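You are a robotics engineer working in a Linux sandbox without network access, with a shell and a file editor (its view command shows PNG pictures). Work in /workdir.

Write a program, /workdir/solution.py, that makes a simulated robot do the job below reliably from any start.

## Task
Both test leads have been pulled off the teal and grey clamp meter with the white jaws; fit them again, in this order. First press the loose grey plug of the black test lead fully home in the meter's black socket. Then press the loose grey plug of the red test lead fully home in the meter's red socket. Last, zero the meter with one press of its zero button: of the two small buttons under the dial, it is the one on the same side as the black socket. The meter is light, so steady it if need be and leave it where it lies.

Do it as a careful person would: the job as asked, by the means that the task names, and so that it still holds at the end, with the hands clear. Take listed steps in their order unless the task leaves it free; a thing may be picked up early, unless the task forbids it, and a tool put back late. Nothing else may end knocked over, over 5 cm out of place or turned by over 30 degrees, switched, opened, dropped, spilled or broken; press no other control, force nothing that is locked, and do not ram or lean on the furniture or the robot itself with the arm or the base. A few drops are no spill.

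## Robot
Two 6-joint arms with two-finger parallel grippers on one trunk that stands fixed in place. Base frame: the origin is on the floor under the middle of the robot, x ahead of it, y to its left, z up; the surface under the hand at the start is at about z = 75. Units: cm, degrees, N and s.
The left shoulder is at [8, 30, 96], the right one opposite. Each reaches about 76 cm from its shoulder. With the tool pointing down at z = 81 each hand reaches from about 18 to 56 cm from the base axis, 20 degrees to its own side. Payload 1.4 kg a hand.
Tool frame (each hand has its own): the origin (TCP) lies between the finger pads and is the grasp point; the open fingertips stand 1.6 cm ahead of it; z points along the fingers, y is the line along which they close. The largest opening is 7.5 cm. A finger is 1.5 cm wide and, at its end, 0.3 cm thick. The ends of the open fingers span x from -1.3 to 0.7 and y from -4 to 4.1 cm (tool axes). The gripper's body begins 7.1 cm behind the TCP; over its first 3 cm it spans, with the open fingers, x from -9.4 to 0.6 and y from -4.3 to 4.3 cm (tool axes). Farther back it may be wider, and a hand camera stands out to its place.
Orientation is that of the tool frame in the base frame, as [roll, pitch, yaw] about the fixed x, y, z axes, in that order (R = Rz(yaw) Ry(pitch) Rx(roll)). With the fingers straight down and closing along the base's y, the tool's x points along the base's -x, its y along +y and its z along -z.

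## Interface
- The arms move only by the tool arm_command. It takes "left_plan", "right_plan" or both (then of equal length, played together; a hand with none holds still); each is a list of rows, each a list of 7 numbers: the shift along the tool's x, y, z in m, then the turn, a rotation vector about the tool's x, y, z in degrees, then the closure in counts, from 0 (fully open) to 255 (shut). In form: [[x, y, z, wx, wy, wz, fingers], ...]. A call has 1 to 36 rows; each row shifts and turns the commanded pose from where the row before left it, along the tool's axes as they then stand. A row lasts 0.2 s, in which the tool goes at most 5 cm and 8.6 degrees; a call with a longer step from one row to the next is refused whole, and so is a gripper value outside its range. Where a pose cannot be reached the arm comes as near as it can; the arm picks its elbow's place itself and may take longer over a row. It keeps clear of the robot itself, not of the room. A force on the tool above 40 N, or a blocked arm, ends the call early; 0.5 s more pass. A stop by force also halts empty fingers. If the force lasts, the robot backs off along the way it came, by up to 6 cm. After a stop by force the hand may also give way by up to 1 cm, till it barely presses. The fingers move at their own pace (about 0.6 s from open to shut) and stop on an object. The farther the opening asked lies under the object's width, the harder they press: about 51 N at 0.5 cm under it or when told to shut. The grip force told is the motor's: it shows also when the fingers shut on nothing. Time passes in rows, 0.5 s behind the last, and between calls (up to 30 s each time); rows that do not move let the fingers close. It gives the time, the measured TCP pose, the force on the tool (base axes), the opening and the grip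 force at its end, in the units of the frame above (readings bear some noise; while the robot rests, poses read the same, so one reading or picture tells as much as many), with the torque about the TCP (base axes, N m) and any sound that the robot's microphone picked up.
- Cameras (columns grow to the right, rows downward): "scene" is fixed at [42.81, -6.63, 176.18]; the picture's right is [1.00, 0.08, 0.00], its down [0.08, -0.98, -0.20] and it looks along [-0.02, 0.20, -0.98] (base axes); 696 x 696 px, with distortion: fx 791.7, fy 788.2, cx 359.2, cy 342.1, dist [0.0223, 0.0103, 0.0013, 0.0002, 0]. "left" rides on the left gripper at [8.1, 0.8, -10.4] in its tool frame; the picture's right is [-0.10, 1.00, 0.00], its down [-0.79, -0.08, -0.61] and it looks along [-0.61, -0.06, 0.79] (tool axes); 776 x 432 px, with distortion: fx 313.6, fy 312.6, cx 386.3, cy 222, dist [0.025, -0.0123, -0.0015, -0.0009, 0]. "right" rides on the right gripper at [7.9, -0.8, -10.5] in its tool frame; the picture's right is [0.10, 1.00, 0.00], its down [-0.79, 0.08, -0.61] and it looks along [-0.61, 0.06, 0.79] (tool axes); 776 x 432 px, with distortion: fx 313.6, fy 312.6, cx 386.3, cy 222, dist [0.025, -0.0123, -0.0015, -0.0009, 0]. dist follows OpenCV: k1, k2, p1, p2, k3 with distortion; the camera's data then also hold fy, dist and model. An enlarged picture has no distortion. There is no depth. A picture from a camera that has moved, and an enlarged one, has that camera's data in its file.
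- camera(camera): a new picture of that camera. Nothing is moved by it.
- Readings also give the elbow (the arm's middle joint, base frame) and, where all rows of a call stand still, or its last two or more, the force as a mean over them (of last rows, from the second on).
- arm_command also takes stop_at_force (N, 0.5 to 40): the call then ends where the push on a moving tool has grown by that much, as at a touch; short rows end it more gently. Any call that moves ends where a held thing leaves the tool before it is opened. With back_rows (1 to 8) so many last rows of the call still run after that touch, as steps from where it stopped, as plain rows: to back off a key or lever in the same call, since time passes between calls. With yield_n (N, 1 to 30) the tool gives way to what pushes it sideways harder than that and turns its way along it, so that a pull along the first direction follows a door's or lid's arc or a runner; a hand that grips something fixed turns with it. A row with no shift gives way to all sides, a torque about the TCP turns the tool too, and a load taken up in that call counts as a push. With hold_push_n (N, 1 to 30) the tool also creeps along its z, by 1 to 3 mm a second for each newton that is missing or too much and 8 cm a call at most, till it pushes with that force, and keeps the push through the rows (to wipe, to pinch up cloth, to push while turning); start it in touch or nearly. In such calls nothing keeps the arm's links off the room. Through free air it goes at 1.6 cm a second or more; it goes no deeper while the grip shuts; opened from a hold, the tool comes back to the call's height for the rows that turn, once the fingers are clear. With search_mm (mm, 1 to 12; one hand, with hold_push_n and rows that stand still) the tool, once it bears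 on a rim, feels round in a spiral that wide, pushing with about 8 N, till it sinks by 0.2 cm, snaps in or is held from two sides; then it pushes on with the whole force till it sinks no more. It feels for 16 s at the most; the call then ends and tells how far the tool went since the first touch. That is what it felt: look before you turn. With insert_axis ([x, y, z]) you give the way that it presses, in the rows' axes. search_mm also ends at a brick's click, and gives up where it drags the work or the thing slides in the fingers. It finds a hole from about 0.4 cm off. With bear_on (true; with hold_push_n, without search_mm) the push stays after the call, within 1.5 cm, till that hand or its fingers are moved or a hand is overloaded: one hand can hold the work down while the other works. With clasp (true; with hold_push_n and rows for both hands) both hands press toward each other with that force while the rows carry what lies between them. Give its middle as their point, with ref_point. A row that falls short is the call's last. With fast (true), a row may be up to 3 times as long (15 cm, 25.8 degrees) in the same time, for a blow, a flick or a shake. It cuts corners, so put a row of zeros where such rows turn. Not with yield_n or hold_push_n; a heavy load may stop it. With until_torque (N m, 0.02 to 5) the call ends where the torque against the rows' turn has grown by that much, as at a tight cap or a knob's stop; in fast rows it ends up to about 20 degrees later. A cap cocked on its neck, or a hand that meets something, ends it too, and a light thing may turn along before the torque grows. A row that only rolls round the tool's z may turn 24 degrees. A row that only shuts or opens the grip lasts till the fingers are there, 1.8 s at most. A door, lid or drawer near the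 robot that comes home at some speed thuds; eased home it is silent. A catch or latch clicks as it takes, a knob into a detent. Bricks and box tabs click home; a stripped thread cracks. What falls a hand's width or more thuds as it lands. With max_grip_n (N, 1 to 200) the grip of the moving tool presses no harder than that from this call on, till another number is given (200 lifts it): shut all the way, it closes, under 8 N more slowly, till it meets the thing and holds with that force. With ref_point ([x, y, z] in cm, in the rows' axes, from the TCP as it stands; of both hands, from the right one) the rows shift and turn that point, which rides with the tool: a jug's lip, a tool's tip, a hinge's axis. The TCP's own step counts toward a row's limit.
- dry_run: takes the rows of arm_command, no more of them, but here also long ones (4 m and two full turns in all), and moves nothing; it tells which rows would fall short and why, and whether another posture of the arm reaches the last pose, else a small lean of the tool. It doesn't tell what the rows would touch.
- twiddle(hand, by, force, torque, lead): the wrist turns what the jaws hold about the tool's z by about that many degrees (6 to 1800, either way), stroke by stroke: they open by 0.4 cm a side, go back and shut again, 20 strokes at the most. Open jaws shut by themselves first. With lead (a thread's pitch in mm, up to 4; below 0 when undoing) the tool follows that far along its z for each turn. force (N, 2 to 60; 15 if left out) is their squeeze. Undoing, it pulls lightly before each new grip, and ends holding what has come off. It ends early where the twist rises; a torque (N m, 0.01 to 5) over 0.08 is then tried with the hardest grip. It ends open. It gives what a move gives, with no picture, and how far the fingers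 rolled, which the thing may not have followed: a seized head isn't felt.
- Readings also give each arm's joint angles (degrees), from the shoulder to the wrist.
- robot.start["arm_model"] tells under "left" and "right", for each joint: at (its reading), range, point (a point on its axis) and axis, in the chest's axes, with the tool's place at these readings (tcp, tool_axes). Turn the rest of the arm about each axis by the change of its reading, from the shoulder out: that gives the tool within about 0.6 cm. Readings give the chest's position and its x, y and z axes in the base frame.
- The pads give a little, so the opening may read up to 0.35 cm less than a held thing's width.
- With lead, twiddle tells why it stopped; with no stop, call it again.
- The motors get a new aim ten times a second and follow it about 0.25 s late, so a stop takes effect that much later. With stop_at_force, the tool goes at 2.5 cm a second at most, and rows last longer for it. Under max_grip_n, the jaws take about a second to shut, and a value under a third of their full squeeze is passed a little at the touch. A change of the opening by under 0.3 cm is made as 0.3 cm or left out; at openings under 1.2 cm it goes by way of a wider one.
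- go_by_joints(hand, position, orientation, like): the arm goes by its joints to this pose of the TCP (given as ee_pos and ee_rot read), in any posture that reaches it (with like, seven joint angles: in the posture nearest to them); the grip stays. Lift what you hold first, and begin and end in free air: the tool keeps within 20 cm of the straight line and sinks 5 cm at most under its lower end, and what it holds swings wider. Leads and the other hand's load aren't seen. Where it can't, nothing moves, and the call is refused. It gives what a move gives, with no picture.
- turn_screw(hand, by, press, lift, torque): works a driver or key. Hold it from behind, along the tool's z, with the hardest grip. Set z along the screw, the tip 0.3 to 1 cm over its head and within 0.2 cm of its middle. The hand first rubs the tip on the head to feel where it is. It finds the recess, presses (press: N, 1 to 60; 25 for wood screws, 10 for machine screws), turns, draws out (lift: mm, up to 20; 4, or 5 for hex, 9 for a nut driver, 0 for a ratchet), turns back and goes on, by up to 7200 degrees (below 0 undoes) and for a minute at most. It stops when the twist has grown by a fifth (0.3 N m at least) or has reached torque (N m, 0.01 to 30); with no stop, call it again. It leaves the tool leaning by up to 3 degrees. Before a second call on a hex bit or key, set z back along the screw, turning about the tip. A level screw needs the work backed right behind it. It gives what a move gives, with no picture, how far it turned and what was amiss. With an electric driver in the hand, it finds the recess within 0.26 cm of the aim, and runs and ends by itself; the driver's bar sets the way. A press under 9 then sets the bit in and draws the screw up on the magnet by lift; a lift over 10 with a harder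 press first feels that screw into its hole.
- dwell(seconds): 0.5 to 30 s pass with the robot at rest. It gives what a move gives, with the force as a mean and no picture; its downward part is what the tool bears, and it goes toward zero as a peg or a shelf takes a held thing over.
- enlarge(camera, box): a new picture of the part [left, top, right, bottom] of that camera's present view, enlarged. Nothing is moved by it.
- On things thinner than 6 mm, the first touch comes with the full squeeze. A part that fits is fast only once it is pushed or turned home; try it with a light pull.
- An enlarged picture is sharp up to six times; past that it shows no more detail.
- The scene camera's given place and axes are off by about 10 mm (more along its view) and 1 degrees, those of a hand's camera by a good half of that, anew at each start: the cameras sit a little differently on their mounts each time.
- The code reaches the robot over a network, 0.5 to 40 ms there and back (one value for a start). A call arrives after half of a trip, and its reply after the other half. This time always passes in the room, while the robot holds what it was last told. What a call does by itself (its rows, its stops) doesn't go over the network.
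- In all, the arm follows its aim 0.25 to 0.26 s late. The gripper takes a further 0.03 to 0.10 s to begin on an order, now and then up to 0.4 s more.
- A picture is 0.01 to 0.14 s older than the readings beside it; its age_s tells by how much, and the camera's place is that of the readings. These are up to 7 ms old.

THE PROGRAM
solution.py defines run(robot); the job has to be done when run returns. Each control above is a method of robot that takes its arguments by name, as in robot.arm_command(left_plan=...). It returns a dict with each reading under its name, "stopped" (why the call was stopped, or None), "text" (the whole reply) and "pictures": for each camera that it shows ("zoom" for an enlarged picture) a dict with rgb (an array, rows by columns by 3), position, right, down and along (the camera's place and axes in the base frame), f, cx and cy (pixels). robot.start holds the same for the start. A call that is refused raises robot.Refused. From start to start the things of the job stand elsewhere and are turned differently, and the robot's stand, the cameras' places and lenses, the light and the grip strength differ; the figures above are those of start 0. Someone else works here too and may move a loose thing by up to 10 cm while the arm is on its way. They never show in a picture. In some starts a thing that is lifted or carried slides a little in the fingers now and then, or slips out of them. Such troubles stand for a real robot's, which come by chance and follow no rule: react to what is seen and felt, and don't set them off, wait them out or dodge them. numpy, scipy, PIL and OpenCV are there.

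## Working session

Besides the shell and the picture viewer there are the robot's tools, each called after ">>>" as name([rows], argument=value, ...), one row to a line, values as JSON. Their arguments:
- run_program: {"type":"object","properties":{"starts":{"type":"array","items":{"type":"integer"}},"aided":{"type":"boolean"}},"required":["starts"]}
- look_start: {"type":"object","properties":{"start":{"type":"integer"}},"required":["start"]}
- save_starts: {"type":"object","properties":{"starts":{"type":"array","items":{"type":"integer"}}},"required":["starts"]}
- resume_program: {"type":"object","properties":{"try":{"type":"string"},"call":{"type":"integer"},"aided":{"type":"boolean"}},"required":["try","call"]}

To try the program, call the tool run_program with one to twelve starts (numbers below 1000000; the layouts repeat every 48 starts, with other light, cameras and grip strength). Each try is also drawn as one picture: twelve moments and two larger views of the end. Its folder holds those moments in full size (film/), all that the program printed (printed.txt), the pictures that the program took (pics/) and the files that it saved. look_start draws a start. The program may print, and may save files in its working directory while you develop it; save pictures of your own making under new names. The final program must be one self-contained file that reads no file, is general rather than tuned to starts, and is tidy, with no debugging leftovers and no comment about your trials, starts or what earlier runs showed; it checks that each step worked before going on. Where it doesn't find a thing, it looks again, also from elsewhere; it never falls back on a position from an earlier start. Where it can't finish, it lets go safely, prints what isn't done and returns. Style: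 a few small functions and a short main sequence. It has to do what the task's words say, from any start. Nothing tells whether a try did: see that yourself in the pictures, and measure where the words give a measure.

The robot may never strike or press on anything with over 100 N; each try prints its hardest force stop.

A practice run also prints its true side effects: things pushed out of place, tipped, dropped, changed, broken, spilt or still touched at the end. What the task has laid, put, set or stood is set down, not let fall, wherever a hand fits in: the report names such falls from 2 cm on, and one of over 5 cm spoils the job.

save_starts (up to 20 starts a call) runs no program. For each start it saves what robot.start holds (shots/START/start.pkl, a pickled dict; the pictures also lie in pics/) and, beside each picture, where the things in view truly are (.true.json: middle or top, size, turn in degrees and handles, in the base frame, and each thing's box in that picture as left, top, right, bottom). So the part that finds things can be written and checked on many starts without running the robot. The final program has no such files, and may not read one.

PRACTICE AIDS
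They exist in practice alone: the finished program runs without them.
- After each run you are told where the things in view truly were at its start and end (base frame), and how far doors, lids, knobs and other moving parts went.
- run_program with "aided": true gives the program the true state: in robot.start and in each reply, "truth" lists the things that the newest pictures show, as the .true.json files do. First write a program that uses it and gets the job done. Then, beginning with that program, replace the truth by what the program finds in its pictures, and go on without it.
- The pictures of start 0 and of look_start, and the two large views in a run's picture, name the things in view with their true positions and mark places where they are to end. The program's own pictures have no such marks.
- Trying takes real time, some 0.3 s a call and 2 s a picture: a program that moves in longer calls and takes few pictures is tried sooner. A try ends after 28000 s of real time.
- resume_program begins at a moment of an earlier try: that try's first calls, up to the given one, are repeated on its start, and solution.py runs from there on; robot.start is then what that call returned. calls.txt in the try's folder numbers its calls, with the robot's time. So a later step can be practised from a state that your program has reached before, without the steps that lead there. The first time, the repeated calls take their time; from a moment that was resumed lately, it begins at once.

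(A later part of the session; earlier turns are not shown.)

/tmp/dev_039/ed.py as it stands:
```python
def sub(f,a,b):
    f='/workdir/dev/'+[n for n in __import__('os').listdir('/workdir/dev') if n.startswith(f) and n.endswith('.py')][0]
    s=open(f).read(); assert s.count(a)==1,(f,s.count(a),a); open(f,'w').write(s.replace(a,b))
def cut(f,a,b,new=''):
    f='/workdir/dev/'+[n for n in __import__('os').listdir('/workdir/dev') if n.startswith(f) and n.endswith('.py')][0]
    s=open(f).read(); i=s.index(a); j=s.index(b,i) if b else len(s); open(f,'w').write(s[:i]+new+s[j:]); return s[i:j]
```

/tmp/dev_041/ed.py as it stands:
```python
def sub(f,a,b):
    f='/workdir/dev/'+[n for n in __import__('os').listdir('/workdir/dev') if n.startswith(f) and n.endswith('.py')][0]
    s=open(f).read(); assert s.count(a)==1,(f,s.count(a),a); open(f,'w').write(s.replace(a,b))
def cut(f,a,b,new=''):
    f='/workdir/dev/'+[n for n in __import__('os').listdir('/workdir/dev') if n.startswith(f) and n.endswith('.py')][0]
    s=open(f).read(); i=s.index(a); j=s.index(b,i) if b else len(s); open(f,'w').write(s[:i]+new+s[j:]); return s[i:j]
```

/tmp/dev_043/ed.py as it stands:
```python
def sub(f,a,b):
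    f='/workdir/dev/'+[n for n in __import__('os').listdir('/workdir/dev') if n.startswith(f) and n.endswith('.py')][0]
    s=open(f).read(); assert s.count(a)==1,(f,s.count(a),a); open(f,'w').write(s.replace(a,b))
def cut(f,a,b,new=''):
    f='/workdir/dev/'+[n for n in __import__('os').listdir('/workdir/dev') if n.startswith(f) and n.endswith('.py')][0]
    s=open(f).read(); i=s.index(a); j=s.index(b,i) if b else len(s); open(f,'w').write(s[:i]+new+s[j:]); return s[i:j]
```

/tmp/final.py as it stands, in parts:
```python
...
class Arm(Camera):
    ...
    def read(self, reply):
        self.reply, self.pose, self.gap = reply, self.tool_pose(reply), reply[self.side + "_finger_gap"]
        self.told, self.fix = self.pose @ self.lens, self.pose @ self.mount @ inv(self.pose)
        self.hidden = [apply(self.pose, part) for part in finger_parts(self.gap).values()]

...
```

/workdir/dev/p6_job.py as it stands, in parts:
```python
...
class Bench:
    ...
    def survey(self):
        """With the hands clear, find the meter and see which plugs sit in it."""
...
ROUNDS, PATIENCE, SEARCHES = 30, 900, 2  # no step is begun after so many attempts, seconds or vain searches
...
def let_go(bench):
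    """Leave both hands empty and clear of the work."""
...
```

```bash
cd /workdir; ls runs | tail -14; for s in 349 352 353; do echo "== $s"; tail -40 runs/046_start$s/printed.txt; done
```

```text
045_start346
045_start347
046_start348
046_start349
046_start350
046_start351
046_start352
046_start353
046_start354
046_start355
046_start356
046_start357
046_start358
046_start359
== 349
Lifting the plug again: a pose is out of reach.
Starting this step again: the socket is out of reach with this grasp.
Starting this step again: the fingers did not shut on the plug alone.
Starting this step again: the fingers did not shut on the plug alone.
Starting this step again: the fingers did not shut on the plug alone.
Lifting the plug again: it does not snap home.
Lifting the plug again: it does not snap home.
Lifting the plug again: it does not snap home.
Starting this step again: the plug is not in yet.
Not done: zero the meter.
== 352
Starting this step again: the plug is not where it was.
Starting this step again: the plug is not where it was.
Starting this step again: the plug is not where it was.
Starting this step again: the plug is not where it was.
Starting this step again: the fingers did not shut on the plug alone.
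Starting this step again: the plug is not where it was.
Not done: fit the black plug, fit the red plug, zero the meter.
== 353
Starting this step again: the right arm has stopped in row 1 (right hand): the force on the tool passed its limit at 40 N (the readings are from after the stop); the commanded pose is now the measured one.
Starting this step again: the right arm has stopped in row 1 (right hand): the force on the tool passed its limit at 46 N (the readings are from after the stop); the commanded pose is now the measured one.
Starting this step again: the plug is not where it was.
Starting this step again: the plug is not where it was.
Lifting the plug again: it does not snap home.
Lifting the plug again: it does not snap home.
Lifting the plug again: it does not snap home.
Starting this step again: the plug is not in yet.
Not done: fit the red plug, zero the meter.
```

```bash
cd /workdir; cat dev/p6_*.py
```

```text
# ---------------------------------------------------------------- looking and reaching

class Bench:
    """The cameras, the arms, and what is known, has been done, is being tried, and has failed;
    `meter` is the meter's pose for the scene camera, `meters` that for each arm, and `home` where it has to stay."""

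    def __init__(self, robot):
        self.link = Link(robot)
        self.scene, self.arms = Camera(self.link, "scene"), {side: Arm(self.link, side) for side in SHOULDER}
        self.meter = self.home = self.spots = self.plug = self.lead = self.hindrance = self.detour = None
        self.meters, self.seated, self.zeroed, self.hauls, self.vain_searches, self.trying, self.failed = {}, {}, False, 0, 0, {}, []

    def failures(self, what):
        return sum(name == what for name, _ in self.failed)

    def doubt(self, what, poses):
        """A cost on poses like those that have failed."""
        return sum(8 * ramp(degrees_between(poses, T), 45, 0) for name, T in self.failed if name == what)

    def seated_parts(self):
        return [apply(seat, part) for colour, seat in self.seated.items() for part in PLUGS[colour].values()]

    def solids(self, meter):
        return meter_solids(meter) + [solid for colour, seat in self.seated.items() for solid in plug_solids(colour, meter @ seat)]

    def set_drift(self, arm, drift):
        """Most of a drift along the bench is the scene camera's error, so it also holds for an arm that has seen nothing yet."""
        arm.drift, other = np.clip(drift, -4, 4), self.arms[OTHER[arm.side]]
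        self.meters[arm.side] = frame(self.meter[:3, 3] + arm.drift, arm.lean @ self.meter[:3, :3])
        if arm.drift[:2].any() and not other.drift.any():
            self.set_drift(other, arm.drift * [0.9, 0.7, 0])

    def sight_meter(self, arm):
        """Find the meter with the camera of a hand that hovers over it."""
        target = Target(arm, THE_METER, self.meters[arm.side], self.seated_parts())
        self.set_drift(arm, (target.pose - self.meter)[:3, 3])
        self.meters[arm.side], arm.lean = target.pose, turn(np.degrees(np.cross(self.meter[:3, 2], target.pose[:3, 2])))
        return target

    def park(self, arm):
        """Take an arm out of the way, by a detour if it would sweep the other one."""
        rest, other = tool((25, 45 * arm.outward, 94), 35 * arm.outward, 15), self.arms[OTHER[arm.side]]

        def cost(via):
            path = np.vstack([route(arm.side, arm.aim, via), route(arm.side, via, rest)])
            gaps = apart(limb(arm.side, path, arm.gap), limb(other.side, other.pose, other.gap))
            return np.maximum(3.5 - gaps, 0).sum() + (0.2 * norm(via - arm.aim) + shortfall(leeway(arm.side, via), 5)) * (norm(via - arm.aim) > 0)

        for goal in min(shifted(arm.aim, block((0, -5), np.array([0, 10, 20]) * arm.outward, (0, 8, 16))), key=cost), rest:
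            if norm((arm.aim - goal)[:3, 3]) > 3:
                arm.travel(goal)

    def make_room(self):
        """Where the arms block each other, part them by small shifts."""
        def room(move):
            arm, pose = move
            other = self.arms[OTHER[arm.side]]
            return apart(limb(arm.side, pose, arm.gap), limb(other.side, other.aim, other.gap)) + min(leeway(arm.side, pose), 5) / 3

        for _ in range(4):
            moves = [(arm, pose) for arm in self.arms.values() for pose in shifted(arm.aim, block((-4, 0, 4), (-4, 0, 4), (0.5, 4))) if pose[2, 3] > TABLE + 10]
            for arm, pose in sorted(moves, key=room, reverse=True)[:10]:
                if self.rehearse((arm, between(arm.aim, pose, np.array([0.5, 1])))):
                    arm.play(steps(arm.aim, pose, 2.0))
                    break

    def use(self, side):
        self.park(self.arms[OTHER[side]])
        return self.arms[side]

    def rehearse(self, *moves):
        """Whether the robot can take its arms, one after the other, along these paths."""
        paths = {side: [arm.aim] for side, arm in self.arms.items()}
        for arm, path in moves:
            paths[arm.side] += list(path[np.linspace(0, len(path) - 1, min(len(path), 11)).astype(int)])
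            paths[OTHER[arm.side]] += paths[OTHER[arm.side]][-1:] * min(len(path), 11)
        left, right = (arm.plan(paths[side][1:]) for side, arm in self.arms.items())
        return "short by" not in self.link.call("dry_run", **left, **right)["text"]

    def on_ray(self, pose, height):
        """The scene camera tells distances poorly, so a pose is moved along its ray to a known height."""
        eye = self.scene.told[:3, 3]
        return frame(eye + (pose[:3, 3] - eye) * (height - eye[2]) / (pose[2, 3] - eye[2]), pose[:3, :3])

    def find(self, thing, covers=()):
        """Search with the scene camera, then with the camera of each hand."""
        pose = self.scene.hunt(thing, (31, 55), (-24, 0, 24), 12, covers)
        if pose is not None and thing is THE_METER:
            return self.on_ray(pose, thing.height)
        if pose is not None:
            on_meter = clearance(balls(self.on_ray(pose, TABLE + 1.5)[None, :3, 3]), meter_solids(self.meter)[:1]) < -0.3
            raised = underside(thing.name, pose) - TABLE - 3.1 * on_meter
            return pose if raised > 4 else self.on_ray(pose, pose[2, 3] - raised)
        for arm in self.arms.values():
            if pose is None:
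                arm.travel(tool((30, 24 * arm.outward, 98), -45 * arm.outward, 5))
                pose = arm.hunt(thing, (24, 40, 56), np.array([-8, 8, 24]) * arm.outward, 8, covers)
                self.park(arm)
        self.vain_searches += pose is None
        return need(pose, f"the {thing.name} {'' if thing is THE_METER else 'plug '}is not to be seen")

    def survey(self):
        """With the hands clear, find the meter and see which plugs sit in it."""
        for arm in self.arms.values():
            if not arm.calibrated:
                arm.calibrate()
            self.park(arm)
        meter = None if self.meter is None else self.scene.recognise(THE_METER, self.meter, 4.5)
        self.meter = self.find(THE_METER) if meter is None else self.on_ray(meter, THE_METER.height)
        for arm in self.arms.values():
            self.set_drift(arm, arm.drift)
        if "pop" in self.link.sounds and self.seated:
            for colour in [colour for colour in self.seated if not self.shows_seated(colour)] or list(self.seated)[-1:]:
                del self.seated[colour]
        self.link.sounds = ""

    def note_home(self):
        """Where the meter lies just before anything is touched is where it has to stay."""
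        if self.home is None:
            meter = self.scene.recognise(THE_METER, self.meter, 11)
            self.home = self.meter if meter is None else self.on_ray(meter, THE_METER.height)

    def strayed(self):
        meter, home = self.meter, self.meter if self.home is None else self.home
        return meter is not None and bool(norm(apply(meter - home, 9.8 * X)[:2]) > 3.7 or degrees_between(level(meter), level(home)) > 22)

    def shows_seated(self, colour):
        seat = self.meter @ self.seated[colour]
        plug = self.scene.follow(THE_PLUG[colour], seat)
        return plug is not None and norm((self.on_ray(plug, seat[2, 3]) - seat)[:3, 3]) < 0.5

    def find_plug(self, colour):
        self.plug = plug = self.find(THE_PLUG[colour], [apply(self.meter, part) for part in (JAWS, *self.seated_parts())])
        self.spots = bare_spots(self.scene.look(block((22, 62), (-32, 32), (TABLE,)), 0))
        lead = read_lead(self.scene.look(plug[None, :3, 3], 24), colour, plug, self.meter)
        self.lead = lead if lacking(colour, lead) > 3 + 10 * self.failures(colour + " draw") else drawn(colour, lead)
        self.look_ahead(colour)
        return plug, self.lead

    def look_ahead(self, colour):
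        self.hindrance = hindrance(self, colour, self.lead)
        self.detour = detour_cost(self, colour, self.lead)


def check_hold(arm):
    """Make sure that the plug is still in the fingers and, unless they hide it, see whether it has shifted there since it was taken."""
    need(arm.gap > 0.25, "the plug has left the fingers")
    model, guess, taken = plug_model(arm.colour, shaded=True), arm.pose @ arm.held, arm.pose @ arm.taken
    view = arm.look(apply(guess, THE_PLUG[arm.colour].corners), 1.0)
    pose, share, count = best_fit(view, model, [guess], REACHES[2:], slack=(0.08, 0.05, 0.08, 0.6, 0.8, 2), prior=taken)
    for least, slip, swing in (0.7, 0.4, 0), (0.5, 0.8, 18):
        if share < least or norm((pose - taken)[:3, 3]) > 0.25 and not swing:
            starts = [*pose @ frame(slip * np.array([X, -X, Z, -Z])), *pose @ frame(R=turn(np.unique(swing * np.array([Y, -Y, Z, -Z]), axis=0)))]
            other = best_fit(view, model, starts, REACHES[1:], slack=(slip, 0.1, slip, 2, 4 + swing / 3, 5 + swing / 3), prior=taken)
            if other[1] > (0.6 if norm((other[0] - guess)[:3, 3]) < 1.3 else 0.8) and other[1] * other[2] > 1.15 * share * count:
                pose, share, count = other
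                arm.taken = inv(arm.pose) @ pose
    need(share > 0.2 or sum(len(points) for points, *_ in model(view, guess)) < 50, "the plug has turned in the fingers")
    if share > 0.5:
        arm.held = inv(arm.pose) @ pose


class Target:
    """A thing that one hand's camera keeps in sight; riders are parts that go with it and hide some of it."""

    def __init__(self, arm, thing, guess, riders=(), turns=()):
        self.arm, self.thing, self.pose, self.riders, self.keeps_twist = arm, thing, guess, riders, False
        pose = arm.recognise(thing, guess, 6, self.load(), riders, turns)
        if pose is None and thing is THE_METER:
            arm.travel(hover(arm.side, hover(arm.side, arm.aim, 3), 3))
            pose = arm.hunt(thing, guess[0, 3] + np.array([-6, 6]), guess[1, 3] + np.array([-6, 6]), 6, self.load(), riders)
        elif pose is None:
            arm.travel(arm.aim @ frame((-1, 0, -3)))
            pose = arm.recognise(thing, guess, 6, (), riders, turns)
        if pose is None:
            arm.drift = arm.drift / 2
        self.update(pose)

    def load(self):
        return [apply(self.arm.pose @ self.arm.held, part) for part in PLUGS[self.arm.colour].values()] if self.arm.colour else []

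    def update(self, pose):
        need(pose, f"the {'meter' if self.thing is THE_METER else 'plug'} is not where it was")
        self.pose = pose @ frame(R=spin(self.keeps_twist * bearing(pose[:3, :3].T @ self.pose[:3, 0]), Z))

    def follow(self):
        if self.arm.colour:
            check_hold(self.arm)
        self.update(self.arm.follow(self.thing, self.pose, self.load(), self.riders))


def close_in(target, place, way, stages):
    """Bring the tool along way toward place(), both in the target's frame, correcting by sight at each stage's distance to its tolerance;
    gives the spot that the fingertips are then to go to."""
    arm, lag = target.arm, None
    for distance, tolerance in stages:
        for attempt in range(10):
            goal, direction = target.pose @ frame(-distance * way) @ place(), target.pose[:3, :3] @ way
            miss = apply(goal, TIP) - apply(arm.pose, TIP)
            ahead, aside, askew = miss @ direction, norm(np.cross(miss, direction)), degrees_between(goal, arm.pose)
            need(askew < 40, "the target has turned")
            need(leeway(arm.side, goal) > -4, "the target is out of reach")
            if lag is None or ahead + distance < 0.75 * stages[-1][0] - 0.2 or aside > 0.6 or askew > 4 + attempt / 2:
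                arm.settle(shifted(goal, min(distance - 1.8, 0) * direction), direction)
                lag = (arm.aim - arm.pose)[:3, 3] @ direction
            elif ahead > 0.4 or aside > tolerance * (1 + attempt / 8):
                arm.nudge(miss - min(ahead, 0) * direction)
                need((arm.aim - arm.pose)[:3, 3] @ direction < lag + 1.8, "something is in the hand's way")
            else:
                break
            target.follow()
        else:
            raise Trouble("the hand does not come to its place")
    return apply(goal, TIP) + distance * direction


# ---------------------------------------------------------------- the steps of the job

ROUNDS, PATIENCE, SEARCHES = 30, 900, 2  # no step is begun after so many attempts, seconds or vain searches


def reach_for(bench, colour, plug, lead):
    """Bring a hand over the plug, choosing the grasp anew from what its camera shows."""
    sides = [choose_puller(bench, colour, plug, lead)] if lacking(colour, lead) > 0 else list(SHOULDER)
    plugs, targets, arm = {side: shifted(plug, bench.arms[side].drift) for side in sides}, {}, None

    def effort(grasp):
        return grasp.cost + (degrees_between(plugs[grasp.side] @ grasp.tool, arm.pose) / 50 if arm is bench.arms[grasp.side] else 4)

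    for _ in range(5):
        grasp = need(min(grasps(bench, colour, plugs, lead), key=effort, default=None), "no hand can take the plug")
        side, bench.trying = grasp.side, {colour + grasp.side: grasp.tool}
        if arm is bench.arms[side] and degrees_between(plugs[side] @ grasp.tool, arm.pose) < 25:
            return targets[side], grasp
        arm = bench.use(side)
        arm.opening = grasp.opening
        arm.travel(hover(side, plugs[side] @ grasp.tool))
        targets[side] = Target(arm, THE_PLUG[colour], plugs[side], turns=RESTING)
        seen = targets[side].pose
        if abs(seen[2, 3] - plug[2, 3]) > 2.5:
            plug = bench.on_ray(plug, seen[2, 3] - arm.drift[2])
        bench.set_drift(arm, (seen - plug)[:3, 3])
        bench.look_ahead(colour)
        plugs = {name: targets[name].pose if name in targets else frame(plug[:3, 3] + bench.arms[name].drift, seen[:3, :3]) for name in sides}
    raise Trouble("the plug looks different from every side")


def take(target, grasp):
    """Close in on a plug and shut the fingers on it."""
    arm, by_barrel = target.arm, grasp.sequel == "seat"
    arm.opening, target.keeps_twist = grasp.opening, by_barrel
    arm.advance(close_in(target, lambda: grasp.tool, grasp.way, [(2.3, 0.15)]), 0 if by_barrel else 0.2)
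    planned = inv(grasp.shut)
    seen = planned @ grasp.tool @ inv(arm.pose) @ target.pose
    arm.grip(0)
    for _ in range(2):
        if by_barrel and arm.gap > 1.08:
            arm.grip(arm.gap + 0.5)
            arm.grip(0)
    need(0.8 < arm.gap <= 1.08 if by_barrel else 0.3 < arm.gap < 1.6, "the fingers did not shut on the plug alone")
    pitch = spin(turn_of(seen[:3, :3] @ planned[:3, :3].T)[1], Y)
    arm.held = arm.taken = frame(planned[:3, 3] + (seen - planned)[:3, 3] * [1, 0, 1], pitch @ planned[:3, :3])
    arm.colour = target.thing.name


def hold_meter(bench, arm, hold):
    arm.opening, bench.trying["hold"] = 7.5, hold
    arm.travel(hover(arm.side, bench.meters[arm.side] @ hold, HOVER + 1))
    arm.advance(close_in(bench.sight_meter(arm), lambda: hold, -Z, [(3.2, 0.25)]), 0)
    arm.grip(0)
    need(arm.gap > 3, "the fingers did not shut on the meter")


def put_back(bench):
    """Slide the meter back if the stiff leads have dragged it off."""
    bench.hauls += 1
    arm = bench.use(min(SHOULDER, key=lambda side: choose_haul(bench, side)[0]))
    cost, hold, goal = choose_haul(bench, arm.side)
    need(cost < HOPELESS, "no hand can take hold of the meter")
    hold_meter(bench, arm, hold)
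    arm.play(steps(arm.aim, shifted(goal, arm.drift) @ inv(shifted(level(bench.meter), arm.drift)) @ arm.aim, 0.7, 2.5))
    arm.release()


def draw_lead(bench, arm, plug, lead):
    """Draw more of a pinned lead out from under the meter, if the other hand has room to steady the meter."""
    helper, drift = bench.arms[OTHER[arm.side]], (arm.aim @ arm.held - plug)[:3, 3]
    helper.opening = 7.5

    def clear(hold, wait, shift):
        wait, hold = shifted(wait, drift), bench.meter @ hold
        hold = shifted(hold, 2 * unit((wait - hold)[:3, 3]))
        return bench.rehearse((arm, wait[None]), (helper, route(helper.side, helper.aim, shifted(hold, HOVER * Z))),
                              (helper, hold[None]), (arm, between(wait, shift @ wait, np.linspace(0, 1, 5))))

    cost, hold, wait, shift = choose_pull(bench, arm.side, arm.colour, arm.held, plug, lead, clear)
    if cost < HOPELESS:
        bench.trying[arm.colour + " draw"] = hold
        arm.play(steps(arm.aim, shifted(wait, drift), 1.0, 4))
        hold_meter(bench, helper, hold)
        arm.slide(shift[:3, 3], 0.7)
        arm.slide(-2 * unit(shift[:3, 3]))
        helper.release()
        bench.park(helper)
    else:
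        arm.rise(3 * Z)
    bench.lead = drawn(arm.colour, lead)


def hand_over(bench, giver, lead, straight):
    """Hold the plug up by its tail, and take it by its barrel with the other hand; gives that hand and its heading for a straight lead."""
    taker = bench.arms[OTHER[giver.side]]
    taker.opening = 2.2

    def clear(plug, grasp):
        way_in = route(taker.side, taker.aim, plug @ stand_off(grasp))
        return apart(limb(taker.side, way_in, 2.2), limb(giver.side, plug @ inv(giver.held), 0.7)).min() > 4 and bench.rehearse(
            (giver, route(giver.side, giver.aim, plug @ inv(giver.held))), (taker, way_in), (taker, plug @ frame(np.outer((4, 0, -1), Z)) @ grasp))

    cost, plug, grasp = choose_meeting(bench, giver.side, giver.colour, giver.held, lead, straight, clear)
    need(cost < HOPELESS, "the hands cannot meet")
    bench.trying["meeting"] = plug
    giver.travel(plug @ inv(giver.held), 3.0)
    check_hold(giver)
    plug = giver.pose @ giver.held
    taker.travel(plug @ stand_off(grasp), 2.5)
    target = Target(taker, THE_PLUG[giver.colour], plug, [apply(inv(giver.held), part) for part in finger_parts(giver.gap).values()])
    bench.set_drift(taker, giver.drift + (target.pose - plug)[:3, 3])
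    take(target, Grasp(0, taker.side, 2.2, grasp, grasp, -Z, "seat"))
    giver.way, taker.way, straight = giver.pose[:3, 2], None, turned_with(straight, giver.pose, plug, grasp)
    giver.release()
    bench.park(giver)
    return taker, straight


def carry(bench, arm, lead, straight):
    """Bring the held plug over its socket, choosing its turn anew from what the camera shows, and a slight slant if that helps
    the arm to reach; gives the meter in sight and the seat."""
    meter, slants = None, np.array([0, -4, 4])
    for _ in range(5):
        check_hold(arm)
        costs = seat_costs(bench, arm.side, arm.colour, arm.held @ frame(R=spin(slants, Y)), lead, np.array([straight]))
        seats = SEATS[arm.colour] @ frame(R=spin(-slants, Y))[:, None]
        turning = degrees_between(meter.pose @ seats, arm.pose @ arm.held) if meter else 0
        cost, seat = cheapest(costs + 0.9 * abs(slants)[:, None] + np.minimum(turning / 8, 12), seats)
        need(cost < min(HOPELESS, bench.detour + 30), "the socket is out of reach with this grasp")
        over = hover(arm.side, bench.meters[arm.side] @ seat @ inv(arm.held), 4.5 + 2 * len(bench.seated))
        if meter and degrees_between(over, arm.pose) < 25 and norm((over - arm.pose)[:3, 3]) < 5.5:
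            return meter, seat
        arm.travel(over, 3.0)
        meter = bench.sight_meter(arm)
        bench.look_ahead(arm.colour)
    raise Trouble("the meter does not stay in its place")


def push_in(meter, seat):
    """Line the plug up with its socket and push, a few times over. The camera tells poorly how near the plug is,
    so it is pushed if it shows in line with the socket; one that misses comes to rest on the face, which tells the camera's error."""
    arm, error = meter.arm, 0.09
    sight = unit((seat @ inv(arm.held) @ arm.mount @ arm.lens - seat)[:3, 3])

    def place():
        pose = shifted(seat, error * sight) @ inv(arm.held)
        need(clearance(hand(pose, 1), meter_solids(np.eye(4))) > -0.3, "the plug has turned so that the hand would touch the meter")
        return pose

    for _ in range(3):
        arm.advance(close_in(meter, place, -Z, [(1.8, 0.4), (0.65, 0.12)]), 0.5)
        for force, tolerance in (17, 0.27), (22, 0.16), (26, 0.16):
            meter.follow()
            base = (inv(meter.pose) @ arm.pose @ arm.held)[:3, 3]
            if norm(np.cross(base - seat[:3, 3] - 0.12 * Z, sight)) > tolerance:
                break
            arm.press(arm.held[:3, 3], force)
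        error = np.clip(base[2] / sight[2], -0.5, 0.5) if base[2] < (0.3 if force == 26 else 0.2) else 0.1 - error
        arm.slide(2 * Z, 0.5)


def insert(bench, meter, seat):
    """True once the held plug has snapped home."""
    arm = meter.arm
    try:
        need(arm.until("snap", lambda: push_in(meter, seat)), "it does not snap home")
    except Trouble as trouble:
        print(f"Lifting the plug again: {trouble}.")
        bench.failed.append((arm.colour + " seat", seat))
        arm.rise(HOVER * Z)
        return False
    bench.seated[arm.colour] = level(seat)
    arm.release()
    return True


def fit_plug(bench, colour):
    plug, lead = bench.find_plug(colour)
    target, grasp = reach_for(bench, colour, plug, lead)
    bench.note_home()
    take(target, grasp)
    arm, lift = target.arm, first_lift(target.pose, lead)
    straight = heading_of(arm.pose) + lead.ease
    arm.rise(lift)
    check_hold(arm)
    if lacking(colour, lead) > 0:
        draw_lead(bench, arm, frame(plug[:3, 3] + lift, (arm.pose @ arm.held)[:3, :3]), lead)
    else:
        arm.rise(1.4 * lift + inland(bench, plug[:3, 3] + 2.4 * lift) * X)
    need(grasp.sequel != "lay down", "the plug has to be put down and taken anew")
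    if grasp.sequel == "hand over":
        arm, straight = hand_over(bench, arm, lead, straight)
    start = arm.aim
    need(any(insert(bench, *carry(bench, arm, lead, straight)) for _ in range(3)), "the plug is not in yet")
    arm.withdraw(start)


def zero_meter(bench):
    arm, meter = bench.use(min(SHOULDER, key=lambda side: choose_press(bench, side)[0])), None
    arm.opening, aside = 0, button_shifts(bench.scene.look(apply(bench.meter, ZERO[None]), 3), bench.meter)[bench.failures("press") % 3]
    for _ in range(3):
        cost, press = choose_press(bench, arm.side)
        need(cost < HOPELESS, "the zero button is out of reach")
        bench.trying["press"] = press
        if meter is None or degrees_between(meter.pose @ press, arm.pose) > 20:
            arm.travel(hover(arm.side, bench.meters[arm.side] @ press))
            meter = bench.sight_meter(arm)
    dip = levers(arm.side, meter.pose @ press, TIP)[1] @ meter.pose[:3, :3]
    start = shifted(press, aside * Y + 0.9 * (dip / dip[2] - Z))
    bench.zeroed = arm.until("click", lambda: (close_in(meter, lambda: start, -Z, [(3.5, 0.5), (1.15, 0.2)]), arm.tap()))
    arm.flinch()
    need(bench.zeroed, "the zero button does not click")


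def lay_down(bench, arm):
    """Stand the held plug on the bench, lowering it until it is borne."""
    rest, height = choose_rest(bench, arm), min(7, bench.lead.free / 3)
    bench.failed.append((arm.colour + " rest", rest))
    arm.rise(max(0.5, rest[2, 3] + height - arm.pose[2, 3]) * Z)
    arm.travel(shifted(rest, height * Z), 3.0)
    arm.settle(rest, -Z)
    for _ in range(8):
        height = arm.pose[2, 3]
        arm.nudge(-0.6 * Z)
        if height - arm.pose[2, 3] < 0.25:
            return


def let_go(bench):
    """Leave both hands empty and clear of the work."""
    for arm in sorted(bench.arms.values(), key=lambda arm: arm.colour is not None):
        for step in (lambda: arm.colour and arm.gap > 0.25 and lay_down(bench, arm), arm.release, lambda: arm.opening < 7.5 and arm.grip(7.5), lambda: bench.park(arm)):
            for _ in range(3):
                try:
                    if "other arm" in arm.reply["text"]:
                        bench.make_room()
                    step()
                    break
                except Trouble as trouble:
                    print(f"While letting go, {trouble}.")


def still_to_do(bench):
    """What is left to do, in order: each step's name and its function."""
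    steps_left = [("slide the meter back", put_back)] * bench.strayed()
    steps_left += [(f"fit the {colour} plug", partial(fit_plug, colour=colour)) for colour in PLUGS if colour not in bench.seated]
    return steps_left + [("zero the meter", zero_meter)] * (not bench.zeroed)


def run(robot):
    bench = Bench(robot)
    for _ in range(ROUNDS):
        try:
            bench.survey()
            todo = [step for _, step in still_to_do(bench) if step is not put_back or bench.hauls < 5]
            if not todo:
                break
            todo[0](bench)
        except Trouble as trouble:
            print(f"Starting this step again: {trouble}.")
            bench.failed += bench.trying.items()
        bench.trying = {}
        let_go(bench)
        if bench.link.time > PATIENCE or bench.vain_searches == SEARCHES:
            break
    if still_to_do(bench):
        print("Not done: " + ", ".join(name for name, _ in still_to_do(bench)) + ".")
    if bench.link.clicks > 1:
        print(f"Not as asked: the meter has clicked {bench.link.clicks} times rather than once.")
```

```bash
cd /workdir; grep -n "not where it was" dev/p*.py; cat dev/build.sh; ls runs/046_start352 runs/046_start352/pics | head -80
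```

```text
dev/p6_job.py:185:        need(pose, f"the {'meter' if self.thing is THE_METER else 'plug'} is not where it was")
cd /workdir; cat dev/p[1-6]_*.py > /tmp/final.py; if [ "$1" = final ]; then cp /tmp/final.py solution.py; else cat /tmp/final.py dev/hook.py $1 > solution.py; fi; python3 -c "exec(open('solution.py').read())" && wc -l solution.py
runs/046_start352:
calls.txt
film
film.png
pics
printed.txt
solution.py

runs/046_start352/pics:
000_left.json
000_left.png
000_right.json
000_right.png
000_scene.json
000_scene.png
002_zoom.json
002_zoom.png
004_zoom.json
004_zoom.png
008_zoom.json
008_zoom.png
011_zoom.json
011_zoom.png
012_zoom.json
012_zoom.png
013_zoom.json
013_zoom.png
014_zoom.json
014_zoom.png
015_zoom.json
015_zoom.png
016_zoom.json
016_zoom.png
017_zoom.json
017_zoom.png
019_zoom.json
019_zoom.png
020_zoom.json
020_zoom.png
021_zoom.json
021_zoom.png
022_zoom.json
022_zoom.png
023_zoom.json
023_zoom.png
024_zoom.json
024_zoom.png
025_zoom.json
025_zoom.png
027_zoom.json
027_zoom.png
028_zoom.json
028_zoom.png
030_zoom.json
030_zoom.png
031_zoom.json
031_zoom.png
033_zoom.json
033_zoom.png
034_zoom.json
034_zoom.png
036_zoom.json
036_zoom.png
037_zoom.json
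037_zoom.png
039_zoom.json
039_zoom.png
041_zoom.json
041_zoom.png
042_zoom.json
042_zoom.png
044_zoom.json
044_zoom.png
047_zoom.json
047_zoom.png
049_zoom.json
049_zoom.png
055_zoom.json
055_zoom.png
056_zoom.json
```

```bash
cd /workdir; python3 - <<'E'
exec(open('/workdir/dev/ed.py').read())
sub('p6_','ROUNDS, PATIENCE, SEARCHES = 30, 900, 2  # no step is begun after so many attempts, seconds or vain searches','ROUNDS, PATIENCE, SEARCHES = 30, 1000, 2  # a failed step is not begun again after so many attempts, seconds or vain searches')
sub('p6_','''    for _ in range(ROUNDS):
        try:
            bench.survey()''','''    for _ in range(ROUNDS):
        give_up = False
        try:
            bench.survey()''')
sub('p6_','''            bench.failed += bench.trying.items()
        bench.trying = {}
        let_go(bench)
        if bench.link.time > PATIENCE or bench.vain_searches == SEARCHES:
            break''','''            bench.failed += bench.trying.items()
            give_up = bench.link.time > PATIENCE or bench.vain_searches >= SEARCHES
        bench.trying = {}
        let_go(bench)
        if give_up:
            break''')
E
sh dev/build.sh final; cut -c1-150 runs/046_start352/calls.txt | awk 'NR>18 && NR<130'
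```

```text
1757 solution.py
19 22.1 s enlarge
20 22.2 s enlarge
21 22.2 s enlarge
22 29.4 s enlarge
23 33.1 s enlarge
24 36.6 s enlarge
25 39.4 s enlarge
26 43.8 s enlarge
27 48.1 s enlarge
28 52.4 s enlarge
29 55.3 s enlarge
30 68.6 s enlarge
31 73.7 s enlarge
32 78.7 s enlarge
33 82.4 s enlarge
34 82.5 s enlarge
35 91.1 s arm_command
36 91.1 s enlarge
37 95.8 s arm_command
38 95.8 s enlarge
39 101.9 s arm_command
40 103.3 s arm_command
41 107.9 s arm_command
42 108.0 s enlarge
43 109.4 s enlarge
44 109.5 s enlarge
45 109.5 s enlarge
46 109.6 s enlarge
47 109.6 s enlarge
48 109.7 s enlarge
49 115.9 s enlarge
50 118.8 s enlarge
51 122.6 s enlarge
52 125.3 s enlarge
53 127.8 s enlarge
54 132.0 s enlarge
55 135.3 s enlarge
56 138.4 s enlarge
57 150.8 s enlarge
58 156.3 s enlarge
59 161.3 s enlarge
60 165.4 s enlarge
61 170.7 s enlarge
62 174.7 s enlarge
63 177.7 s enlarge
64 183.1 s enlarge
65 195.2 s enlarge
66 198.3 s enlarge
67 201.5 s enlarge
68 205.1 s enlarge
69 207.0 s enlarge
70 211.5 s enlarge
71 214.7 s enlarge
72 218.9 s enlarge
73 225.5 s arm_command
74 225.5 s enlarge
75 225.5 s enlarge
76 225.6 s enlarge
77 225.6 s enlarge
78 225.7 s enlarge
79 225.7 s enlarge
80 225.8 s enlarge
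81 225.8 s enlarge
82 225.9 s enlarge
83 232.7 s enlarge
84 237.0 s enlarge
85 240.4 s enlarge
86 244.3 s enlarge
87 248.7 s enlarge
88 252.7 s enlarge
89 256.6 s enlarge
90 260.2 s enlarge
91 272.7 s enlarge
92 278.8 s arm_command
93 278.9 s enlarge
94 278.9 s enlarge
95 288.1 s arm_command
96 288.1 s enlarge
97 293.4 s arm_command
98 293.4 s enlarge
99 301.5 s enlarge
100 306.1 s arm_command
101 306.1 s enlarge
102 306.8 s enlarge
103 310.8 s arm_command
104 311.7 s arm_command
105 313.7 s arm_command
106 318.9 s arm_command
107 319.1 s enlarge
108 320.4 s enlarge
109 320.5 s enlarge
110 320.5 s enlarge
111 320.6 s enlarge
112 320.7 s enlarge
113 320.7 s enlarge
114 326.4 s enlarge
115 329.5 s enlarge
116 333.1 s enlarge
117 335.1 s enlarge
118 337.4 s enlarge
119 341.0 s enlarge
120 344.8 s enlarge
121 347.8 s enlarge
122 362.1 s enlarge
123 367.3 s enlarge
124 371.5 s enlarge
125 375.5 s enlarge
126 380.3 s enlarge
127 385.2 s enlarge
128 388.3 s enlarge
129 392.7 s enlarge
```

View /workdir/runs/046_start352/film.png

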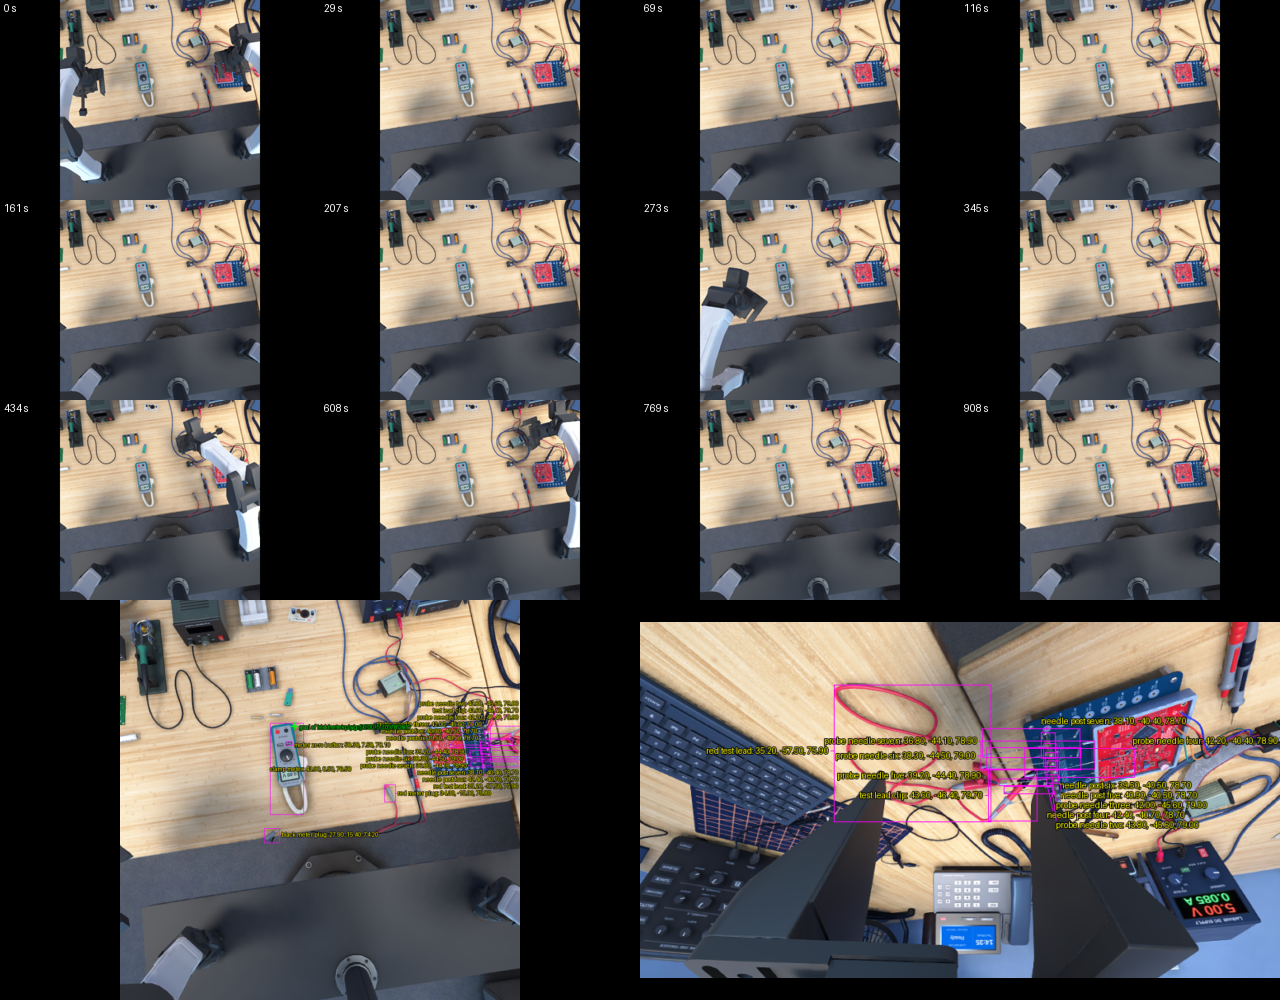

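>>> run_program(starts=[360,361,362,363,364,365,366,367,368,369,370,371])

```text
start 360: the program ran to its end; ended at 238 s after 159 calls; force stops 0; side effects: none; picture: runs/047_start360/film.png
truly, at the start (base frame, cm): black meter plug middle [25.5, 3.4, 76.4], turned 9.0 degrees; clamp meter middle [47.1, 24.6, 76.5], turned 7.0 degrees; red meter plug middle [37.0, -14.7, 75.7], turned 39.0 degrees; meter zero button middle [46.9, 18.0, 78.1], slid to -0.0 (shut 0.0, open 0.1); circuit board middle [38.6, -31.6, 78.6], turned 177.0 degrees; board holder middle [38.6, -31.6, 77.9], turned 177.0 degrees; needle point three middle [39.6, -38.0, 78.8], turned to 0.2 degrees (shut 0.0, open -6.0); red hook-up wire middle [41.8, -23.6, 78.3]; needle point two middle [40.9, -38.2, 78.8], turned to 0.2 degrees (shut 0.0, open -6.0); black hook-up wire middle [42.0, -23.6, 78.0]; blue hook-up wire middle [41.3, -23.4, 78.1]; needle point one middle [41.9, -38.2, 78.8], turned to 0.2 degrees (shut 0.0, open -6.0); probe station middle [37.8, -35.5, 76.4], turned 176.0 degrees; orange hook-up wire middle [42.5, -23.8, 77.7]; clamp jaw trigger middle [43.6, 27.1, 76.5], turned to -0.0 degrees (shut 0.0, open 18.0); teal hook-up wire middle [42.8, -23.9, 77.4]
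truly, at the end (base frame, cm): black meter plug middle [46.8, 13.4, 79.7], turned -144.0 degrees; clamp meter middle [47.1, 24.5, 76.5], turned 8.0 degrees; red meter plug middle [49.9, 13.0, 79.0], turned -54.0 degrees; meter zero button middle [46.9, 18.0, 78.1], slid to -0.0 (shut 0.0, open 0.1); probe needle seven middle [31.8, -44.1, 78.9], slid to 0.0 (shut 0.0, open 1.2); probe needle six middle [33.3, -44.5, 79.0], slid to 0.0 (shut 0.0, open 1.2); probe needle five middle [34.2, -44.4, 78.9], slid to 0.0 (shut 0.0, open 1.2); needle post seven middle [33.1, -40.4, 78.7], turned to 0.0 degrees (shut 0.0, open 25.0); needle post six middle [34.5, -40.5, 78.7], turned to 0.0 degrees (shut 0.0, open 25.0); probe needle three middle [37.0, -45.6, 79.0], slid to 0.0 (shut 0.0, open 0.4); needle post five middle [35.9, -40.5, 78.7], turned to 0.0 degrees (shut 0.0, open 25.0); test lead clip middle [38.6, -46.4, 79.7], turned 176.0 degrees; probe needle four middle [37.2, -40.4, 78.9], slid to 0.0 (shut 0.0, open 1.2); needle post four middle [37.4, -40.7, 78.7], turned to 0.0 degrees (shut 0.0, open 25.0); probe needle two middle [38.8, -45.6, 79.0], slid to 0.0 (shut 0.0, open 0.4); needle post three middle [38.9, -40.8, 78.7], turned to 0.0 degrees (shut 0.0, open 25.0)
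truly, parts that move: meter zero button slides from 0 (shut) to 1 (open) mm: -0 at the start, -0 to 0.9 on the way, -0 at the end; needle point three turns from 0 (shut) to -6 (open) degrees: 0.2 at the start, 0.2 to 0.2 on the way, 0.2 at the end; needle point two turns from 0 (shut) to -6 (open) degrees: 0.2 at the start, 0.2 to 0.2 on the way, 0.2 at the end; needle point one turns from 0 (shut) to -6 (open) degrees: 0.2 at the start, 0.2 to 0.2 on the way, 0.2 at the end; clamp jaw trigger turns from 0 (shut) to 18 (open) degrees: -0 at the start, -0 to -0 on the way, -0 at the end; ribbon cable turns from 0 (shut) to 80 (open) degrees: -0 at the start, -0 to -0 on the way, -0 at the end; ribbon cable turns from 0 (shut) to 80 (open) degrees: -0.1 at the start, -0.1 to -0.1 on the way, -0.1 at the end; ribbon cable turns from 0 (shut) to 80 (open) degrees: 0.2 at the start, 0.2 to 0.2 on the way, 0.2 at the end

start 361: the program ran to its end; ended at 309 s after 187 calls; force stops 0; side effects: none; picture: runs/047_start361/film.png
truly, at the start (base frame, cm): black meter plug middle [45.2, 1.8, 76.2], turned 26.0 degrees; clamp meter middle [54.6, -4.0, 76.5], turned -90.0 degrees; red meter plug middle [39.4, -14.9, 75.7], turned 23.0 degrees; meter zero button middle [48.2, -2.9, 78.1], slid to -0.0 (shut 0.0, open 0.1); red hook-up wire middle [41.8, -28.6, 78.2]; blue hook-up wire middle [41.4, -28.4, 77.9]; black hook-up wire middle [42.0, -28.7, 78.0]; orange hook-up wire middle [42.5, -28.8, 77.7]; teal hook-up wire middle [42.8, -28.9, 77.4]; circuit board middle [38.6, -36.6, 78.6], turned 177.0 degrees; board holder middle [38.6, -36.6, 77.9], turned 177.0 degrees; ribbon cable middle [47.2, -27.6, 77.0], turned to 0.2 degrees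 (shut 0.0, open 80.0); black test probe middle [36.0, -26.7, 75.6], turned -85.0 degrees; ribbon cable middle [46.4, -25.4, 76.6], turned to -0.0 degrees (shut 0.0, open 80.0); red test probe middle [33.1, -28.0, 75.6], turned -87.0 degrees; ribbon cable middle [49.7, -29.2, 77.1], turned to -0.1 degrees (shut 0.0, open 80.0)
truly, at the end (base frame, cm): black meter plug middle [44.8, -1.6, 79.7], turned 60.0 degrees; clamp meter middle [54.6, -4.0, 76.5], turned -90.0 degrees; red meter plug middle [45.3, -6.8, 79.0], turned -38.0 degrees; meter zero button middle [48.1, -2.8, 78.1], slid to -0.0 (shut 0.0, open 0.1); probe needle seven middle [31.8, -49.1, 78.9], slid to 0.0 (shut 0.0, open 1.2); needle post seven middle [33.1, -45.4, 78.7], turned to 0.0 degrees (shut 0.0, open 25.0); probe needle six middle [33.3, -49.5, 79.0], slid to 0.0 (shut 0.0, open 1.2); needle post six middle [34.5, -45.5, 78.7], turned to 0.0 degrees (shut 0.0, open 25.0); probe needle five middle [34.2, -49.4, 78.9], slid to 0.0 (shut 0.0, open 1.2); needle post five middle [35.9, -45.5, 78.7], turned to 0.0 degrees (shut 0.0, open 25.0); probe needle four middle [37.2, -45.4, 78.9], slid to 0.0 (shut 0.0, open 1.2); needle post four middle [37.4, -45.7, 78.7], turned to 0.0 degrees (shut 0.0, open 25.0); probe needle three middle [37.0, -50.6, 79.0], slid to 0.0 (shut 0.0, open 0.4); needle post three middle [38.9, -45.8, 78.7], turned to 0.0 degrees (shut 0.0, open 25.0); test lead clip middle [38.6, -51.4, 79.7], turned 176.0 degrees; needle point three middle [39.6, -43.0, 78.8], turned to 0.2 degrees (shut 0.0, open -6.0)
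truly, parts that move: meter zero button slides from 0 (shut) to 1 (open) mm: -0 at the start, -0 to 0.8 on the way, -0 at the end; ribbon cable turns from 0 (shut) to 80 (open) degrees: 0.2 at the start, 0.2 to 0.2 on the way, 0.2 at the end; ribbon cable turns from 0 (shut) to 80 (open) degrees: -0 at the start, -0 to -0 on the way, -0 at the end; ribbon cable turns from 0 (shut) to 80 (open) degrees: -0.1 at the start, -0.1 to -0.1 on the way, -0.1 at the end; ribbon cable turns from 0 (shut) to 80 (open) degrees: -0.1 at the start, -0.1 to -0.1 on the way, -0.1 at the end; probe needle seven slides from 0 (shut) to 12 (open) mm: 0 at the start, 0 to 0 on the way, 0 at the end; probe needle six slides from 0 (shut) to 12 (open) mm: 0 at the start, 0 to 0 on the way, 0 at the end; needle post six turns from 0 (shut) to 25 (open) degrees: 0 at the start, 0 to 0 on the way, 0 at the end

start 362: the program ran to its end; ended at 214 s after 149 calls; force stops 0; side effects: none; picture: runs/047_start362/film.png
truly, at the start (base frame, cm): black meter plug middle [29.6, 11.4, 76.3], turned 127.0 degrees; clamp meter middle [48.5, 24.9, 76.5], turned 4.0 degrees; red meter plug middle [47.3, 3.0, 75.5], turned 72.0 degrees; meter zero button middle [47.8, 18.4, 78.1], slid to -0.0 (shut 0.0, open 0.1); needle point three middle [39.6, -33.0, 78.8], turned to 0.2 degrees (shut 0.0, open -6.0); needle point two middle [40.9, -33.2, 78.8], turned to 0.2 degrees (shut 0.0, open -6.0); needle point one middle [41.9, -33.2, 78.8], turned to 0.2 degrees (shut 0.0, open -6.0); circuit board middle [38.6, -26.6, 78.6], turned 177.0 degrees; probe needle four middle [37.2, -35.4, 78.9], slid to 0.0 (shut 0.0, open 1.2); board holder middle [38.6, -26.6, 77.9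], turned 177.0 degrees; needle post three middle [38.9, -35.8, 78.7], turned to 0.0 degrees (shut 0.0, open 25.0); needle post two middle [40.4, -36.0, 78.7], turned to 0.1 degrees (shut 0.0, open 25.0); needle post four middle [37.4, -35.7, 78.7], turned to 0.0 degrees (shut 0.0, open 25.0); probe station middle [37.8, -30.5, 76.4], turned 176.0 degrees; needle post one middle [41.8, -36.2, 78.7], turned to 0.0 degrees (shut 0.0, open 9.0); needle post five middle [35.9, -35.5, 78.7], turned to 0.0 degrees (shut 0.0, open 25.0)
truly, at the end (base frame, cm): black meter plug middle [47.1, 14.3, 79.7], turned -170.0 degrees; clamp meter middle [48.5, 25.0, 76.5], turned 4.0 degrees; red meter plug middle [52.2, 15.3, 79.0], turned 31.0 degrees; meter zero button middle [47.9, 18.5, 78.1], slid to -0.0 (shut 0.0, open 0.1); probe needle seven middle [31.8, -39.1, 78.9], slid to 0.0 (shut 0.0, open 1.2); probe needle six middle [33.3, -39.5, 79.0], slid to 0.0 (shut 0.0, open 1.2); probe needle five middle [34.2, -39.4, 78.9], slid to 0.0 (shut 0.0, open 1.2); needle post seven middle [33.1, -35.4, 78.7], turned to 0.0 degrees (shut 0.0, open 25.0); probe needle three middle [37.0, -40.6, 79.0], slid to -0.0 (shut 0.0, open 0.4); test lead clip middle [38.6, -41.4, 79.7], turned 176.0 degrees; needle post six middle [34.5, -35.5, 78.7], turned to 0.0 degrees (shut 0.0, open 25.0); red test lead middle [30.2, -52.5, 75.9]; probe needle two middle [38.8, -40.6, 79.0], slid to 0.0 (shut 0.0, open 0.4); needle post five middle [35.9, -35.5, 78.7], turned to 0.0 degrees (shut 0.0, open 25.0); probe needle four middle [37.2, -35.4, 78.9], slid to 0.0 (shut 0.0, open 1.2); needle post four middle [37.4, -35.7, 78.7], turned to 0.0 degrees (shut 0.0, open 25.0)
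truly, parts that move: meter zero button slides from 0 (shut) to 1 (open) mm: -0 at the start, -0 to 1 on the way, -0 at the end; needle point three turns from 0 (shut) to -6 (open) degrees: 0.2 at the start, 0.2 to 0.2 on the way, 0.2 at the end; needle point two turns from 0 (shut) to -6 (open) degrees: 0.2 at the start, 0.2 to 0.2 on the way, 0.2 at the end; needle point one turns from 0 (shut) to -6 (open) degrees: 0.2 at the start, 0.2 to 0.2 on the way, 0.2 at the end; probe needle four slides from 0 (shut) to 12 (open) mm: 0 at the start, 0 to 0 on the way, 0 at the end; needle post three turns from 0 (shut) to 25 (open) degrees: 0 at the start, 0 to 0 on the way, 0 at the end; needle post two turns from 0 (shut) to 25 (open) degrees: 0.1 at the start, 0.1 to 0.1 on the way, 0.1 at the end; needle post four turns from 0 (shut) to 25 (open) degrees: 0 at the start, 0 to 0 on the way, 0 at the end

start 363: the program ran to its end; ended at 282 s after 170 calls; force stops 0; side effects: none; picture: runs/047_start363/film.png
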